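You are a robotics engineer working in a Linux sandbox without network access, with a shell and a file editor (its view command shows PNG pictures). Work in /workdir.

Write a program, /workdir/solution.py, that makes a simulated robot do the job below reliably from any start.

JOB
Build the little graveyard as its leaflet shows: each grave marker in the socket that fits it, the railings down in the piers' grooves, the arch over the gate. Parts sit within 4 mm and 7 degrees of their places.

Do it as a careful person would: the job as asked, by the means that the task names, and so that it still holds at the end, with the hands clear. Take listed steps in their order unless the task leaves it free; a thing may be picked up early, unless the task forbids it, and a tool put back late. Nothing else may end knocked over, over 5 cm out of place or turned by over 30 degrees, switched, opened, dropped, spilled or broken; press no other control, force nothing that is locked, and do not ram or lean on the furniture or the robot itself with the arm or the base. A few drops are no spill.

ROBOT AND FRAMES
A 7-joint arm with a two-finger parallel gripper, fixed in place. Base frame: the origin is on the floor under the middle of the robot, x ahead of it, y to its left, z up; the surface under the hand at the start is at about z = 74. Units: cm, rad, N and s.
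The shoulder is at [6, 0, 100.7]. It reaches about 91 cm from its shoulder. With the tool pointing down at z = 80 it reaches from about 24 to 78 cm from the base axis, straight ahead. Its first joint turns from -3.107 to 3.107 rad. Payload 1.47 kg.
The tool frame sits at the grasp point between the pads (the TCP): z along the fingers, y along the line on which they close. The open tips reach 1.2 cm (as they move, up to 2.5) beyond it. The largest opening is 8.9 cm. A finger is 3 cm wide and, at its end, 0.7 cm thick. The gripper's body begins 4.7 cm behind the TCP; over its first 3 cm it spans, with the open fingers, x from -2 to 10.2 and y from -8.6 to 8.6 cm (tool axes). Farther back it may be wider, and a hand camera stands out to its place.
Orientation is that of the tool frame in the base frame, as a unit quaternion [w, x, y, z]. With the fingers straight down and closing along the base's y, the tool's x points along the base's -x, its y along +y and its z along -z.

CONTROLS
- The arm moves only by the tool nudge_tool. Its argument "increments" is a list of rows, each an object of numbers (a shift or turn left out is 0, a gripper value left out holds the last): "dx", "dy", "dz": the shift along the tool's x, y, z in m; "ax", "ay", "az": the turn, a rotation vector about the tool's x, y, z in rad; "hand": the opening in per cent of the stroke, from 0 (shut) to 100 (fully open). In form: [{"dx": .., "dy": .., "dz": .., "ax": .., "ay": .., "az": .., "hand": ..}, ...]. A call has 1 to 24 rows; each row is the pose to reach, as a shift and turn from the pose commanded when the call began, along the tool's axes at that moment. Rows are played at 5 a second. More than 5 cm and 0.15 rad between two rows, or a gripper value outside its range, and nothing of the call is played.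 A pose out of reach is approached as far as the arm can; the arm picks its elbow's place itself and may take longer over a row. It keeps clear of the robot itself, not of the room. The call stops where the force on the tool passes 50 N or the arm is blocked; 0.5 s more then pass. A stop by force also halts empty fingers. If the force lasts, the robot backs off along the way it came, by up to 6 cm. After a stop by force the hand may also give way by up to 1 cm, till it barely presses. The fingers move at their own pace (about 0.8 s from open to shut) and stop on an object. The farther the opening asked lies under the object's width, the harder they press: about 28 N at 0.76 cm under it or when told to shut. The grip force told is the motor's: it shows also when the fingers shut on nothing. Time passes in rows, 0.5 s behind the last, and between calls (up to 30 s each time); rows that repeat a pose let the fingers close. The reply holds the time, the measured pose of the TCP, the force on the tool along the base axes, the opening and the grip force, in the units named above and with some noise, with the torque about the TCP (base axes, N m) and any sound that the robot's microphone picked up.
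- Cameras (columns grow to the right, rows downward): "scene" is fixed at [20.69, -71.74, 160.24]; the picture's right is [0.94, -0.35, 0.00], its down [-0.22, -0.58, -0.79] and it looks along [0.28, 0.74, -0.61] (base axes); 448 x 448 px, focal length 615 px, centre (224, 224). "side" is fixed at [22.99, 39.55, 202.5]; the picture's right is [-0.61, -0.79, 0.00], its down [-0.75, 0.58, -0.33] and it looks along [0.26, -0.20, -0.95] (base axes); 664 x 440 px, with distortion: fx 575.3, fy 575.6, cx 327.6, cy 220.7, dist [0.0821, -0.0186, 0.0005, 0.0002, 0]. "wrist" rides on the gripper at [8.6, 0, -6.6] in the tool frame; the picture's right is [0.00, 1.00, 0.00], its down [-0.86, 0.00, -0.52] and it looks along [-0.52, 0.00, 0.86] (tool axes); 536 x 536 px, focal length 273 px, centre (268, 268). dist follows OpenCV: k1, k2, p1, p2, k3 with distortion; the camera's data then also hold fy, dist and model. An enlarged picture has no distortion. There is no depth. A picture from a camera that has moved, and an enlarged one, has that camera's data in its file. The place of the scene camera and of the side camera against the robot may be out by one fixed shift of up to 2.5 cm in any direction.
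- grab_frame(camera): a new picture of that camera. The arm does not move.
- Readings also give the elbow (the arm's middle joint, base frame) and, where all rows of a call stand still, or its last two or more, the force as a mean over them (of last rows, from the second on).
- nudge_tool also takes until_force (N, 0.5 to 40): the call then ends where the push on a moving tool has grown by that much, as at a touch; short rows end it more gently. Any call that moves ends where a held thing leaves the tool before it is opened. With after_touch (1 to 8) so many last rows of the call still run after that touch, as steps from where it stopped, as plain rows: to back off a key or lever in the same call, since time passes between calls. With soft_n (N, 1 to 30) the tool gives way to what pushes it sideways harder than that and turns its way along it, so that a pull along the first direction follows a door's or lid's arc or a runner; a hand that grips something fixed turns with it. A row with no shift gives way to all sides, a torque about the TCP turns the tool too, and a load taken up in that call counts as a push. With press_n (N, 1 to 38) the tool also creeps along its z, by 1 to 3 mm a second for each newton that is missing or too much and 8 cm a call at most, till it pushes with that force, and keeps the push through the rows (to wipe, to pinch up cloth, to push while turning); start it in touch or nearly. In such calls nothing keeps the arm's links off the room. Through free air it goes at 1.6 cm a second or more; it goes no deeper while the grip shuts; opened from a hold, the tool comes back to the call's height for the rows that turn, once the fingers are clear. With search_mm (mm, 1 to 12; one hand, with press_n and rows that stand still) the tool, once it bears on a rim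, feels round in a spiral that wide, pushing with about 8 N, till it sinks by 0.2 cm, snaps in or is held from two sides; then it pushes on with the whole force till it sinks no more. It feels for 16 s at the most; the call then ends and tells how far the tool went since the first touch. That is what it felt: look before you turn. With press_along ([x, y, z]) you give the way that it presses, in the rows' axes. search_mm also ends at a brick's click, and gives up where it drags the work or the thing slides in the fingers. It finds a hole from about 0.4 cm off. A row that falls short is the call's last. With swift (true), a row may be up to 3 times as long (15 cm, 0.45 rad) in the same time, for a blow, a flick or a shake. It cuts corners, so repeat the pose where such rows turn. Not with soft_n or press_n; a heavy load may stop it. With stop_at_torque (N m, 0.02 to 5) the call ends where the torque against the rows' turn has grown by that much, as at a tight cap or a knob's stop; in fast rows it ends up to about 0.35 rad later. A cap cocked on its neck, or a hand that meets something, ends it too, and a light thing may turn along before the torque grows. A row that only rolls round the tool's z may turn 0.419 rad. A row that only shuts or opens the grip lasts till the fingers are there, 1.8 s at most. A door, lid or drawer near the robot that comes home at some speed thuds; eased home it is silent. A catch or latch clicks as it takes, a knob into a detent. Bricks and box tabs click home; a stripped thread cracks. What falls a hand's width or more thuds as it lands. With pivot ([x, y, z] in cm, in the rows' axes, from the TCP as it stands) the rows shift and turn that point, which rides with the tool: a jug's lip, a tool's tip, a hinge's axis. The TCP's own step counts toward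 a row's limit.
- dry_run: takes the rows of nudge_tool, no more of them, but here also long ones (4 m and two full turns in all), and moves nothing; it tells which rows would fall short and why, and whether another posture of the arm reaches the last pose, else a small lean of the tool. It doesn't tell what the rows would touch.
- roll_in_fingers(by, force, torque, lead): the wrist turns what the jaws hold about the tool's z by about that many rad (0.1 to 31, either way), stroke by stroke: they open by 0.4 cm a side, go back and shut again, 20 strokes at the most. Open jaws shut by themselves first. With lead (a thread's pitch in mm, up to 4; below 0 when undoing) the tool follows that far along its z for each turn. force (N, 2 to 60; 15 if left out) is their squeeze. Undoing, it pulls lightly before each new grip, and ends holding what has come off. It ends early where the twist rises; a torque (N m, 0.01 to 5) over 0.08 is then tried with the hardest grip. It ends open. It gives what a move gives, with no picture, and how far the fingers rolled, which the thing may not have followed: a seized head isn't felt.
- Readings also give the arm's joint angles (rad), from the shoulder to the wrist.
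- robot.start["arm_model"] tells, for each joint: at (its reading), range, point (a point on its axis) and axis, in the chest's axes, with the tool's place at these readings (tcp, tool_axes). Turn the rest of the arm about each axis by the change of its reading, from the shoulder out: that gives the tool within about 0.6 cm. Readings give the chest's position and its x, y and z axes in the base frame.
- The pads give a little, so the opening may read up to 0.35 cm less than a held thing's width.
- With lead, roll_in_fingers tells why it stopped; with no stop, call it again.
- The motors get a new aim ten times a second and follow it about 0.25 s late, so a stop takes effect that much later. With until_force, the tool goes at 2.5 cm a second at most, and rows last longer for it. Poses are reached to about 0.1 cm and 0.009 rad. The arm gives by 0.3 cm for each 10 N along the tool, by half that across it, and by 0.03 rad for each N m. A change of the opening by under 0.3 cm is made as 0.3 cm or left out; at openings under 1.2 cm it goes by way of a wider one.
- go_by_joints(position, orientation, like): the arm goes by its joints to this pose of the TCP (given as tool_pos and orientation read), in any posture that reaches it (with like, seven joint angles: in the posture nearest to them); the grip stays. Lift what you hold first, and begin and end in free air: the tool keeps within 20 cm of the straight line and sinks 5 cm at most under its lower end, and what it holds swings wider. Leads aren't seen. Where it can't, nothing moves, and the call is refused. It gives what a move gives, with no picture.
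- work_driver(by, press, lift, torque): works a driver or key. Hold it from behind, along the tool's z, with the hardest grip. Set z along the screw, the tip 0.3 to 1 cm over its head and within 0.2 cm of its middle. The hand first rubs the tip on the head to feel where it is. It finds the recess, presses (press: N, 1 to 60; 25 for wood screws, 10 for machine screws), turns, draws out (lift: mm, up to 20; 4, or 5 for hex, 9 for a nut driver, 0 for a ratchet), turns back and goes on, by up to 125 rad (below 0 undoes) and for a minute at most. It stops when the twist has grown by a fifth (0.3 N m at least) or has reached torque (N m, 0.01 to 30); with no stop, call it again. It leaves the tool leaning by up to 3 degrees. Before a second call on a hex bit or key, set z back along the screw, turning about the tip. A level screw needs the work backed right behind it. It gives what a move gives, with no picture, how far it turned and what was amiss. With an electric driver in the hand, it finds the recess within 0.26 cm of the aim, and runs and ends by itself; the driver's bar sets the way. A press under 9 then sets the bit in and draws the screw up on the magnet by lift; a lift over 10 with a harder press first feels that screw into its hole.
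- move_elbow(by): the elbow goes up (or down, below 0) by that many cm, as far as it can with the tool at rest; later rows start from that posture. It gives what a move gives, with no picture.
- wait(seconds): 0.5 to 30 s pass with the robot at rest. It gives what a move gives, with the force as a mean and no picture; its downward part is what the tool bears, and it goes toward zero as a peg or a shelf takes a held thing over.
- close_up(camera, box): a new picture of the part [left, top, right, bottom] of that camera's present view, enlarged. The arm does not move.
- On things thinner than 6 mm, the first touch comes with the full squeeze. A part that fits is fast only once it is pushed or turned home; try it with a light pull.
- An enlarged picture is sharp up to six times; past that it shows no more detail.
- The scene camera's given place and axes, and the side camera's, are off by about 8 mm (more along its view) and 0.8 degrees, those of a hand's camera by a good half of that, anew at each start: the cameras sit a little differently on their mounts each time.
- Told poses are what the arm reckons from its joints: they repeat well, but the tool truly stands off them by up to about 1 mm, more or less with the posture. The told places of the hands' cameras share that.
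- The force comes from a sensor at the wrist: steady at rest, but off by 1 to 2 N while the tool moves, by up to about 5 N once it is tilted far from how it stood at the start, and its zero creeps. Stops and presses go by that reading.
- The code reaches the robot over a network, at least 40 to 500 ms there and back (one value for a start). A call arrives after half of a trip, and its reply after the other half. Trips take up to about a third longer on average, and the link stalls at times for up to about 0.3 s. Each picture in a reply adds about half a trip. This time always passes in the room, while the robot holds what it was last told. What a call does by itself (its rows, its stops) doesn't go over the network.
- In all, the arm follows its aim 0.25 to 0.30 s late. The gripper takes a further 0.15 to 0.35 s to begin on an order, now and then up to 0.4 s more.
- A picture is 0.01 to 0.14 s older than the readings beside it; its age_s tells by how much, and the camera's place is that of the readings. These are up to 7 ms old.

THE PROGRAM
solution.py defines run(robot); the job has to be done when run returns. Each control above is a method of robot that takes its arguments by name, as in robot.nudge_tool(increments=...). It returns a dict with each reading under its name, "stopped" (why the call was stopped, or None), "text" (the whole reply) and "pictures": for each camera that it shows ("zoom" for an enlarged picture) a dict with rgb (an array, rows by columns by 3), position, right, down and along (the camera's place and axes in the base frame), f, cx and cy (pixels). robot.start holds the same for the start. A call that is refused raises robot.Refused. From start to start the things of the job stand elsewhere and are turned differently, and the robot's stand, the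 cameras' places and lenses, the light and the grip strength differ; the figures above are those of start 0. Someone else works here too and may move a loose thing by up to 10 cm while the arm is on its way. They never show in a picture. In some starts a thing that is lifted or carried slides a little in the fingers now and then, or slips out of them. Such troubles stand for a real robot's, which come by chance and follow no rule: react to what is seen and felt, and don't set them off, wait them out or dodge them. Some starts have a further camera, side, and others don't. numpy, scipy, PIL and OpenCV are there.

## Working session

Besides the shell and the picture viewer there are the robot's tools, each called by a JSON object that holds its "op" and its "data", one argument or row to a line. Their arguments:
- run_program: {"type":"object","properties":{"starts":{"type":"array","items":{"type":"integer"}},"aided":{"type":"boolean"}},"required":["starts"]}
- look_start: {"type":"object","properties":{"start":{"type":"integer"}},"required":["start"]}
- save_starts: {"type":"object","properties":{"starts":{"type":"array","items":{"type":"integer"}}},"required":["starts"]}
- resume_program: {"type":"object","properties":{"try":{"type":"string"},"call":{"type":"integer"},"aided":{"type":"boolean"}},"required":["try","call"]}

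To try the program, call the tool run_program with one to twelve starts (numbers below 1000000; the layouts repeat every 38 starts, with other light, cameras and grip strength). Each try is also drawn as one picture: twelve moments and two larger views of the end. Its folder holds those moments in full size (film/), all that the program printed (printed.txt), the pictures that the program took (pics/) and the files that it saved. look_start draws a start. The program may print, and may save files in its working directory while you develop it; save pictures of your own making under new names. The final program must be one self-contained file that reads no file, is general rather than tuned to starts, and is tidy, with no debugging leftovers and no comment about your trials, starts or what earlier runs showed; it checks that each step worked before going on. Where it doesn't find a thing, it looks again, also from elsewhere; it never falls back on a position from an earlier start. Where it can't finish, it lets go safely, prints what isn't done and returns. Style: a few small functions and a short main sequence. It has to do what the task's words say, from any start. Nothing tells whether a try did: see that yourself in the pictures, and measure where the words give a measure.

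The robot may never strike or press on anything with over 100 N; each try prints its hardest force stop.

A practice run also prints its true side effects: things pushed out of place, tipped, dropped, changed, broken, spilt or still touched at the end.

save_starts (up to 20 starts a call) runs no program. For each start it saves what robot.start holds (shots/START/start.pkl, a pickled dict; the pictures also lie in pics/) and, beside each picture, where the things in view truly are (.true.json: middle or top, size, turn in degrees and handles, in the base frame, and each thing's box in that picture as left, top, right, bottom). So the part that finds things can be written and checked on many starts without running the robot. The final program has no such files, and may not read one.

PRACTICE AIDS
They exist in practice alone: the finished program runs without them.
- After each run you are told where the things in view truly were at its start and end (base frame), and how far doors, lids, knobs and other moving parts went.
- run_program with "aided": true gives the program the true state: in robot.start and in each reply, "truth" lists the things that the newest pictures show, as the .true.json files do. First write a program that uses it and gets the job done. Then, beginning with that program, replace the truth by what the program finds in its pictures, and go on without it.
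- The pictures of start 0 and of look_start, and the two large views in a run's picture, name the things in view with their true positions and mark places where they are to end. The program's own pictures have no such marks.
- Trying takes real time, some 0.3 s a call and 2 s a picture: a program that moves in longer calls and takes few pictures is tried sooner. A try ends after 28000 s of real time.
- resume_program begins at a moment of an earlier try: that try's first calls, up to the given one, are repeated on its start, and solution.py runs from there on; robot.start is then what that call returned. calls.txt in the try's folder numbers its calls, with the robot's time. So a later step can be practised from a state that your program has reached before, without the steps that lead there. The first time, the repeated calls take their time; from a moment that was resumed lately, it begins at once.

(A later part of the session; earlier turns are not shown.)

View /workdir/v/a.png

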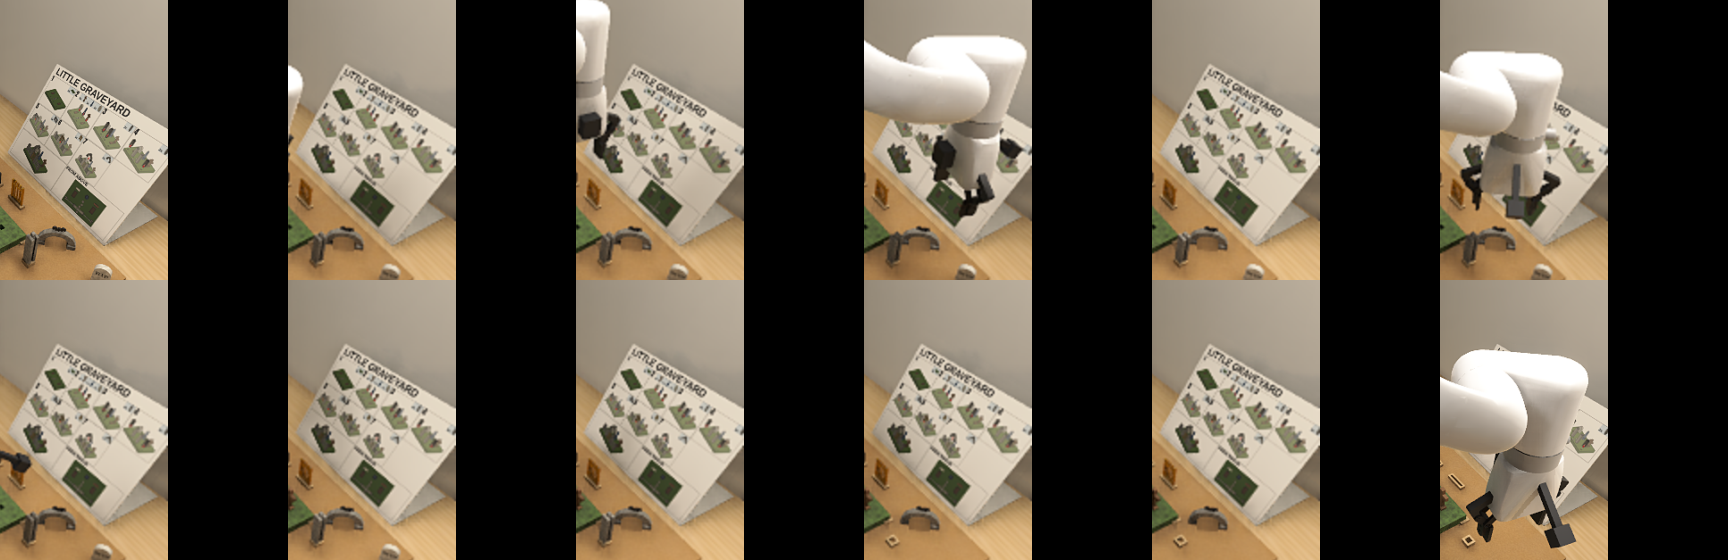

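{"op": "run_program", "data": {
  "starts": [140,141,142,143,144,145,146]
}}

```text
start 140: the program ran to its end; ended at 708 s after 335 calls; force stops 0; side effects: none; picture: runs/036_start140/film.png
truly, at the start (base frame, cm): short corner pier middle [51.3, -2.5, 79.0], turned -90.0 degrees; tall gate pier middle [60.8, 5.5, 80.3], turned 0.0 degrees; tall gate pier middle [60.3, -41.5, 80.3], turned -90.0 degrees; short corner pier middle [51.8, 5.0, 79.0], turned 0.0 degrees; fence railing middle [69.3, -1.5, 77.4], turned -90.0 degrees; fence railing middle [69.3, -13.5, 77.4], turned -90.0 degrees; graveyard gate middle [69.3, -24.5, 78.6], turned -90.0 degrees; gate arch middle [69.0, -32.9, 78.0], turned -127.0 degrees; round headstone middle [57.0, -46.3, 78.3], turned -103.0 degrees; pointed obelisk middle [60.3, -3.5, 79.8], turned -60.0 degrees; grave cross middle [48.0, -41.4, 79.0], turned 37.0 degrees; graveyard ground middle [55.8, -23.0, 76.2], turned -90.0 degrees
truly, at the end (base frame, cm): short corner pier middle [50.7, -34.2, 79.6], turned -91.0 degrees; tall gate pier middle [50.6, -19.4, 81.0], turned -90.0 degrees; tall gate pier middle [50.7, -26.6, 81.0], turned -90.0 degrees; short corner pier middle [50.7, -11.8, 79.6], turned -90.0 degrees; fence railing middle [50.6, -15.6, 79.6], turned -90.0 degrees; fence railing middle [50.7, -30.3, 79.6], turned -90.0 degrees; graveyard gate middle [50.6, -23.0, 79.6], turned -90.0 degrees; gate arch middle [50.7, -23.0, 88.7], turned -90.0 degrees; round headstone middle [60.1, -15.2, 78.9], turned 91.0 degrees; pointed obelisk middle [60.0, -23.0, 80.4], turned -90.0 degrees; grave cross middle [60.1, -30.8, 79.6], turned -90.0 degrees; tea towel middle [54.8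, -70.3, 76.0], its own corners [[54.2, -83.5, 74.1], [60.8, -72.1, 74.2], [49.2, -59.8, 74.1], [52.1, -78.7, 75.9]], 23% lying open; graveyard ground middle [55.8, -23.0, 76.2], turned -90.0 degrees; little graveyard board middle [61.8, -23.0, 75.0], turned -90.0 degrees

start 141: the program ran to its end; ended at 766 s after 345 calls; force stops 0; side effects: none; picture: runs/036_start141/film.png
truly, at the start (base frame, cm): short corner pier middle [51.3, 7.5, 79.0], turned -90.0 degrees; tall gate pier middle [60.8, 15.5, 80.3], turned 0.0 degrees; tall gate pier middle [60.3, -31.5, 80.3], turned -90.0 degrees; short corner pier middle [51.8, 15.0, 79.0], turned 0.0 degrees; fence railing middle [69.3, 8.5, 77.4], turned -90.0 degrees; fence railing middle [69.3, -3.5, 77.4], turned -90.0 degrees; graveyard gate middle [69.3, -14.5, 78.6], turned -90.0 degrees; gate arch middle [71.8, -23.9, 78.0], turned -161.0 degrees; round headstone middle [62.2, -37.2, 78.3], turned -176.0 degrees; pointed obelisk middle [74.7, 0.5, 79.8], turned 151.0 degrees; grave cross middle [54.4, -37.9, 79.0], turned 149.0 degrees; graveyard ground middle [55.8, -13.0, 76.2], turned -90.0 degrees; little graveyard board middle [61.8, -13.0, 75.0], turned -90.0 degrees
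truly, at the end (base frame, cm): short corner pier middle [50.7, -24.2, 79.6], turned -90.0 degrees; tall gate pier middle [50.7, -9.4, 81.0], turned -91.0 degrees; tall gate pier middle [50.7, -16.6, 81.0], turned -90.0 degrees; short corner pier middle [50.7, -1.8, 79.6], turned -90.0 degrees; fence railing middle [50.7, -5.6, 79.6], turned -90.0 degrees; fence railing middle [50.7, -20.5, 79.6], turned -90.0 degrees; graveyard gate middle [50.6, -13.0, 79.6], turned -90.0 degrees; gate arch middle [50.6, -13.0, 88.7], turned 90.0 degrees; round headstone middle [60.1, -5.2, 78.9], turned -90.0 degrees; pointed obelisk middle [60.1, -13.0, 80.4], turned -90.0 degrees; grave cross middle [60.1, -20.8, 79.6], turned -90.0 degrees; tea towel middle [54.8, -60.3, 76.0], its own corners [[54.2, -73.5, 74.1], [60.8, -62.1, 74.2], [49.1, -49.8, 74.1], [52.1, -68.7, 75.9]], 23% lying open; graveyard ground middle [55.8, -13.0, 76.2], turned -90.0 degrees; little graveyard board middle [61.8, -13.0, 75.0], turned -90.0 degrees

start 142: the program ran to its end; ended at 831 s after 377 calls; force stops 0; side effects: none; picture: runs/036_start142/film.png
truly, at the start (base frame, cm): short corner pier middle [51.3, 12.5, 79.0], turned -90.0 degrees; tall gate pier middle [60.8, 20.5, 80.3], turned 0.0 degrees; tall gate pier middle [60.3, -26.5, 80.3], turned -90.0 degrees; short corner pier middle [51.8, 20.0, 79.0], turned 0.0 degrees; fence railing middle [69.3, 13.5, 77.4], turned -90.0 degrees; fence railing middle [69.3, 1.5, 77.4], turned -90.0 degrees; graveyard gate middle [69.3, -9.5, 78.6], turned -90.0 degrees; gate arch middle [68.5, -20.4, 78.0], turned 101.0 degrees; round headstone middle [73.2, -35.7, 78.3], turned 54.0 degrees; pointed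 obelisk middle [62.9, 13.7, 79.8], turned -68.0 degrees; grave cross middle [40.0, -10.4, 78.1], turned 72.0 degrees; tea towel middle [54.8, -55.3, 76.0], its own corners [[54.2, -68.5, 74.1], [60.8, -57.1, 74.2], [49.1, -44.8, 74.1], [52.1, -63.7, 75.9]], 23% lying open
truly, at the end (base frame, cm): short corner pier middle [50.7, -19.2, 79.6], turned -90.0 degrees; tall gate pier middle [50.7, -4.4, 81.0], turned -90.0 degrees; tall gate pier middle [50.7, -11.6, 81.0], turned -90.0 degrees; short corner pier middle [50.7, 3.2, 79.6], turned -90.0 degrees; fence railing middle [50.7, -0.5, 79.6], turned -90.0 degrees; fence railing middle [50.7, -15.4, 79.6], turned -90.0 degrees; graveyard gate middle [50.6, -8.0, 79.6], turned -90.0 degrees; gate arch middle [50.7, -8.0, 88.7], turned -90.0 degrees; round headstone middle [60.1, -0.2, 78.9], turned 90.0 degrees; pointed obelisk middle [60.0, -7.9, 80.4], turned -30.0 degrees; grave cross middle [60.0, -15.7, 79.6], turned -90.0 degrees; tea towel middle [54.8, -55.3, 76.0], its own corners [[54.2, -68.5, 74.1], [60.8, -57.1, 74.2], [49.1, -44.8, 74.1], [52.1, -63.7, 75.9]], 23% lying open; graveyard ground middle [55.8, -8.0, 76.2], turned -90.0 degrees; little graveyard board middle [61.8, -8.0, 75.0], turned -90.0 degrees

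start 143: the program ran to its end; ended at 913 s after 395 calls; force stops 0; side effects: none; picture: runs/036_start143/film.png
truly, at the start (base frame, cm): short corner pier middle [51.3, 7.5, 79.0], turned -90.0 degrees; tall gate pier middle [60.8, 15.5, 80.3], turned 0.0 degrees; tall gate pier middle [60.3, -31.5, 80.3], turned -90.0 degrees; short corner pier middle [51.8, 15.0, 79.0], turned 0.0 degrees; fence railing middle [69.3, 8.5, 77.4], turned -90.0 degrees; fence railing middle [69.3, -3.5, 77.4], turned -90.0 degrees; graveyard gate middle [69.3, -14.5, 78.6], turned -90.0 degrees; gate arch middle [70.2, -32.9, 78.0], turned -140.0 degrees; round headstone middle [70.9, -41.9, 78.3], turned -37.0 degrees; pointed obelisk middle [60.4, 3.6, 79.8], turned 103.0 degrees; grave cross middle [32.3, -30.0, 78.1], turned -34.0 degrees
truly, at the end (base frame, cm): short corner pier middle [50.6, -24.2, 79.6], turned -90.0 degrees; tall gate pier middle [50.6, -9.4, 81.0], turned -90.0 degrees; tall gate pier middle [50.7, -16.6, 81.0], turned -90.0 degrees; short corner pier middle [50.7, -1.8, 79.6], turned -90.0 degrees; fence railing middle [50.6, -5.6, 79.6], turned -91.0 degrees; fence railing middle [50.6, -20.5, 79.6], turned -91.0 degrees; graveyard gate middle [50.6, -13.0, 79.6], turned -90.0 degrees; gate arch middle [50.6, -13.0, 88.7], turned -90.0 degrees; round headstone middle [60.1, -5.2, 78.9], turned -91.0 degrees; pointed obelisk middle [60.1, -13.0, 80.4], turned -30.0 degrees; grave cross middle [60.1, -20.8, 79.6], turned 90.0 degrees; tea towel middle [54.8, -60.3, 76.0], its own corners [[54.2, -73.5, 74.1], [60.8, -62.1, 74.2], [49.1, -49.8, 74.1], [52.1, -68.7, 75.9]], 23% lying open; graveyard ground middle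 [55.8, -13.0, 76.2], turned -90.0 degrees; little graveyard board middle [61.8, -13.0, 75.0], turned -90.0 degrees

start 144: the program ran to its end; ended at 698 s after 338 calls; force stops 0; side effects: none; picture: runs/036_start144/film.png
truly, at the start (base frame, cm): short corner pier middle [51.3, 37.5, 79.0], turned -90.0 degrees; tall gate pier middle [60.8, 45.5, 80.3], turned 0.0 degrees; tall gate pier middle [60.3, -1.5, 80.3], turned -90.0 degrees; short corner pier middle [51.8, 45.0, 79.0], turned 0.0 degrees; fence railing middle [69.3, 38.5, 77.4], turned -90.0 degrees; fence railing middle [69.3, 26.5, 77.4], turned -90.0 degrees; graveyard gate middle [69.3, 15.5, 78.6], turned -90.0 degrees; gate arch middle [70.0, 7.5, 78.0], turned 179.0 degrees; round headstone middle [70.8, -10.5, 78.3], turned 95.0 degrees; pointed obelisk middle [60.3, 36.5, 79.8], turned -60.0 degrees; grave cross middle [40.5, 8.4, 78.1], turned 148.0 degrees; graveyard ground middle [55.8, 17.0, 76.2], turned -90.0 degrees; little graveyard board middle [61.8, 17.0, 75.0], turned -90.0 degrees
truly, at the end (base frame, cm): short corner pier middle [50.6, 5.9, 79.6], turned -90.0 degrees; tall gate pier middle [50.6, 20.7, 81.0], turned 89.0 degrees; tall gate pier middle [50.6, 13.5, 81.0], turned -90.0 degrees; short corner pier middle [50.6, 28.2, 79.6], turned 90.0 degrees; fence railing middle [50.6, 9.7, 79.6], turned -91.0 degrees; fence railing middle [50.7, 24.5, 79.6], turned -90.0 degrees; graveyard gate middle [50.6, 17.0, 79.6], turned -90.0 degrees; gate arch middle [50.7, 17.1, 88.7], turned -90.0 degrees; round headstone middle [60.0, 24.8, 78.9], turned -89.0 degrees; pointed obelisk middle [60.0, 17.1, 80.4], turned -90.0 degrees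; grave cross middle [60.0, 9.3, 79.6], turned -90.0 degrees; tea towel middle [54.8, -30.3, 76.0], its own corners [[54.1, -43.5, 74.1], [60.7, -32.1, 74.2], [49.1, -19.8, 74.1], [52.0, -38.7, 75.9]], 23% lying open; graveyard ground middle [55.8, 17.0, 76.2], turned -90.0 degrees; little graveyard board middle [61.8, 17.0, 75.0], turned -90.0 degrees

start 145: the program ran to its end; ended at 724 s after 336 calls; force stops 0; side effects: none; picture: runs/036_start145/film.png
truly, at the start (base frame, cm): short corner pier middle [51.3, 17.5, 79.0], turned -90.0 degrees; tall gate pier middle [60.8, 25.5, 80.3], turned 0.0 degrees; tall gate pier middle [60.3, -21.5, 80.3], turned -90.0 degrees; short corner pier middle [51.8, 25.0, 79.0], turned 0.0 degrees; fence railing middle [69.3, 18.5, 77.4], turned -90.0 degrees; fence railing middle [69.3, 6.5, 77.4], turned -90.0 degrees; graveyard gate middle [69.3, -4.5, 78.6], turned -90.0 degrees; gate arch middle [72.8, -17.1, 78.0], turned -144.0 degrees; round headstone middle [69.0, -33.0, 78.3], turned 97.0 degrees; pointed obelisk middle [58.2, 18.5, 79.8], turned 91.0 degrees; grave cross middle [49.3, -21.7, 79.0], turned -15.0 degrees; tea towel middle [54.8, -50.3, 76.0], its own corners [[54.2, -63.5, 74.1], [60.8, -52.1, 74.2], [49.1, -39.8, 74.1], [52.1, -58.7, 75.9]], 23% lying open
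truly, at the end (base frame, cm): short corner pier middle [50.7, -14.2, 79.6], turned -90.0 degrees; tall gate pier middle [50.7, 0.6, 81.0], turned -90.0 degrees; tall gate pier middle [50.7, -6.6, 81.0], turned -89.0 degrees; short corner pier middle [50.7, 8.2, 79.6], turned -90.0 degrees; fence railing middle [50.7, 4.3, 79.6], turned -90.0 degrees; fence railing middle [50.7, -10.4, 79.6], turned -90.0 degrees; graveyard gate middle [50.6, -3.0, 79.6], turned -90.0 degrees; gate arch middle [50.7, -3.0, 88.7], turned -89.0 degrees; round headstone middle [60.0, 4.8, 78.9], turned 90.0 degrees; pointed obelisk middle [60.0, -3.0, 80.4], turned 30.0 degrees; grave cross middle [60.1, -10.8, 79.6], turned 90.0 degrees; tea towel middle [54.8, -50.3, 76.0], its own corners [[54.2, -63.5, 74.1], [60.8, -52.1, 74.2], [49.1, -39.8, 74.1], [52.1, -58.7, 75.9]], 23% lying open; graveyard ground middle [55.8, -3.0, 76.2], turned -90.0 degrees; little graveyard board middle [61.8, -3.0, 75.0], turned -90.0 degrees

start 146: the program ran to its end; ended at 1168 s after 520 calls; force stops 0; side effects: none; picture: runs/036_start146/film.png
truly, at the start (base frame, cm): short corner pier middle [56.3, 2.5, 79.0], turned -90.0 degrees; tall gate pier middle [65.8, 10.5, 80.3], turned 0.0 degrees; tall gate pier middle [65.3, -36.5, 80.3], turned -90.0 degrees; short corner pier middle [56.8, 10.0, 79.0], turned 0.0 degrees; fence railing middle [74.3, 3.5, 77.4], turned -90.0 degrees; fence railing middle [74.3, -8.5, 77.4], turned -90.0 degrees; graveyard gate middle [74.3, -19.5, 78.6], turned -90.0 degrees; gate arch middle [76.7, -29.0, 78.0], turned -3.0 degrees; round headstone middle [67.6, -40.8, 78.3], turned 16.0 degrees; pointed obelisk middle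 [63.0, 3.3, 79.8], turned 17.0 degrees; grave cross middle [55.2, -45.4, 79.0], turned -107.0 degrees
truly, at the end (base frame, cm): short corner pier middle [55.7, -6.8, 79.6], turned -89.0 degrees; tall gate pier middle [55.7, -14.4, 81.0], turned -90.0 degrees; tall gate pier middle [55.6, -21.6, 81.0], turned -90.0 degrees; short corner pier middle [55.6, -29.2, 79.6], turned -90.0 degrees; fence railing middle [55.7, -10.6, 79.6], turned -90.0 degrees; fence railing middle [55.6, -25.5, 79.6], turned -90.0 degrees; graveyard gate middle [55.6, -18.0, 79.6], turned -90.0 degrees; gate arch middle [55.7, -17.9, 88.7], turned -90.0 degrees; round headstone middle [65.1, -10.2, 78.9], turned 90.0 degrees; pointed obelisk middle [65.0, -18.0, 80.4], turned 90.0 degrees; grave cross middle [65.1, -25.8, 79.6], turned 90.0 degrees; tea towel middle [59.8, -65.3, 76.0], its own corners [[59.2, -78.5, 74.1], [65.8, -67.1, 74.2], [54.1, -54.8, 74.1], [57.1, -73.7, 75.9]], 23% lying open; graveyard ground middle [60.8, -18.0, 76.2], turned -90.0 degrees; little graveyard board middle [66.8, -18.0, 75.0], turned -90.0 degrees
a move was stopped: stopped in row 10: the held thing left the tool; the commanded pose is now the measured one
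a move was stopped: stopped in row 6: the held thing left the tool; the commanded pose is now the measured one
a move was stopped: stopped in row 9: the held thing left the tool; the commanded pose is now the measured one
```

View /workdir/runs/036_start146/film.png

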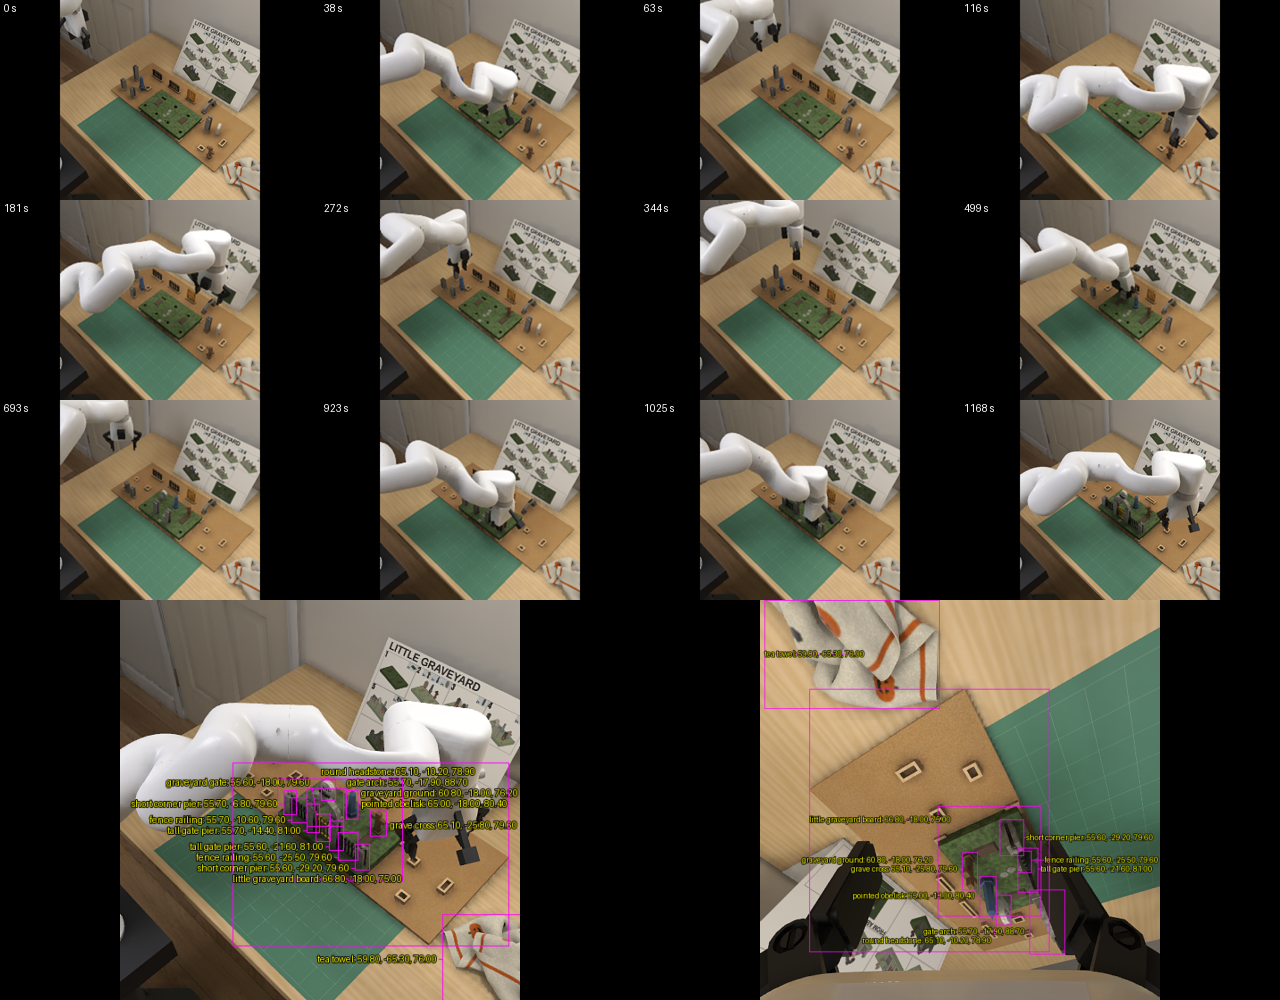

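```bash
cd /workdir && cmp solution.py runs/036_start146/solution.py && cmp solution.py runs/035_start134/solution.py && echo same; grep -nE "open\(|pickle|truth|import os|imwrite" solution.py; grep -n "#" solution.py | grep -v -- "-----" | cut -c1-140; cat runs/035_*/printed.txt runs/036_*/printed.txt | sort | uniq -c
```

```text
same
209:# A part's origin lies where it rests once it is built in, with x along its broad side.
210:# The ground's origin is the middle of its top, with x along the fence and y toward the graves.
295:    colour: list    # the ranges of its tints in light and in shade, counted from those of the grass
296:    symmetry: int   # so many turns about z look the same
297:    places: list    # where it is built in: x, y, z on the ground
298:    holders: list   # where the board has a holder for it: x, y, yaw
299:    entries: list   # the heights above its place at which it meets a guide
300:    grips: list     # the fingers' closing direction, the width there, and the point x, y, z
301:    rough: int = 0  # so many of the last grips are only good for setting the part down
392:    grass: np.ndarray   # its tints
394:    misses: list        # the tool's poses at grasps that failed
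825:    hold: np.ndarray    # the tool's pose in the frame of the held part
827:    opening: float      # before the fingers close
828:    depth: float        # so far the fingertips reach past the grip's point
829:    lean: float         # by so much the closing fingers tip the part
      1 a move was stopped: stopped in row 10: the held thing left the tool; the commanded pose is now the measured one
      1 a move was stopped: stopped in row 6: the held thing left the tool; the commanded pose is now the measured one
      1 a move was stopped: stopped in row 7: the held thing left the tool; the commanded pose is now the measured one
      1 a move was stopped: stopped in row 8: the held thing left the tool; the commanded pose is now the measured one
      1 a move was stopped: stopped in row 9: the held thing left the tool; the commanded pose is now the measured one
      1 the cross does not show in the fingers
```

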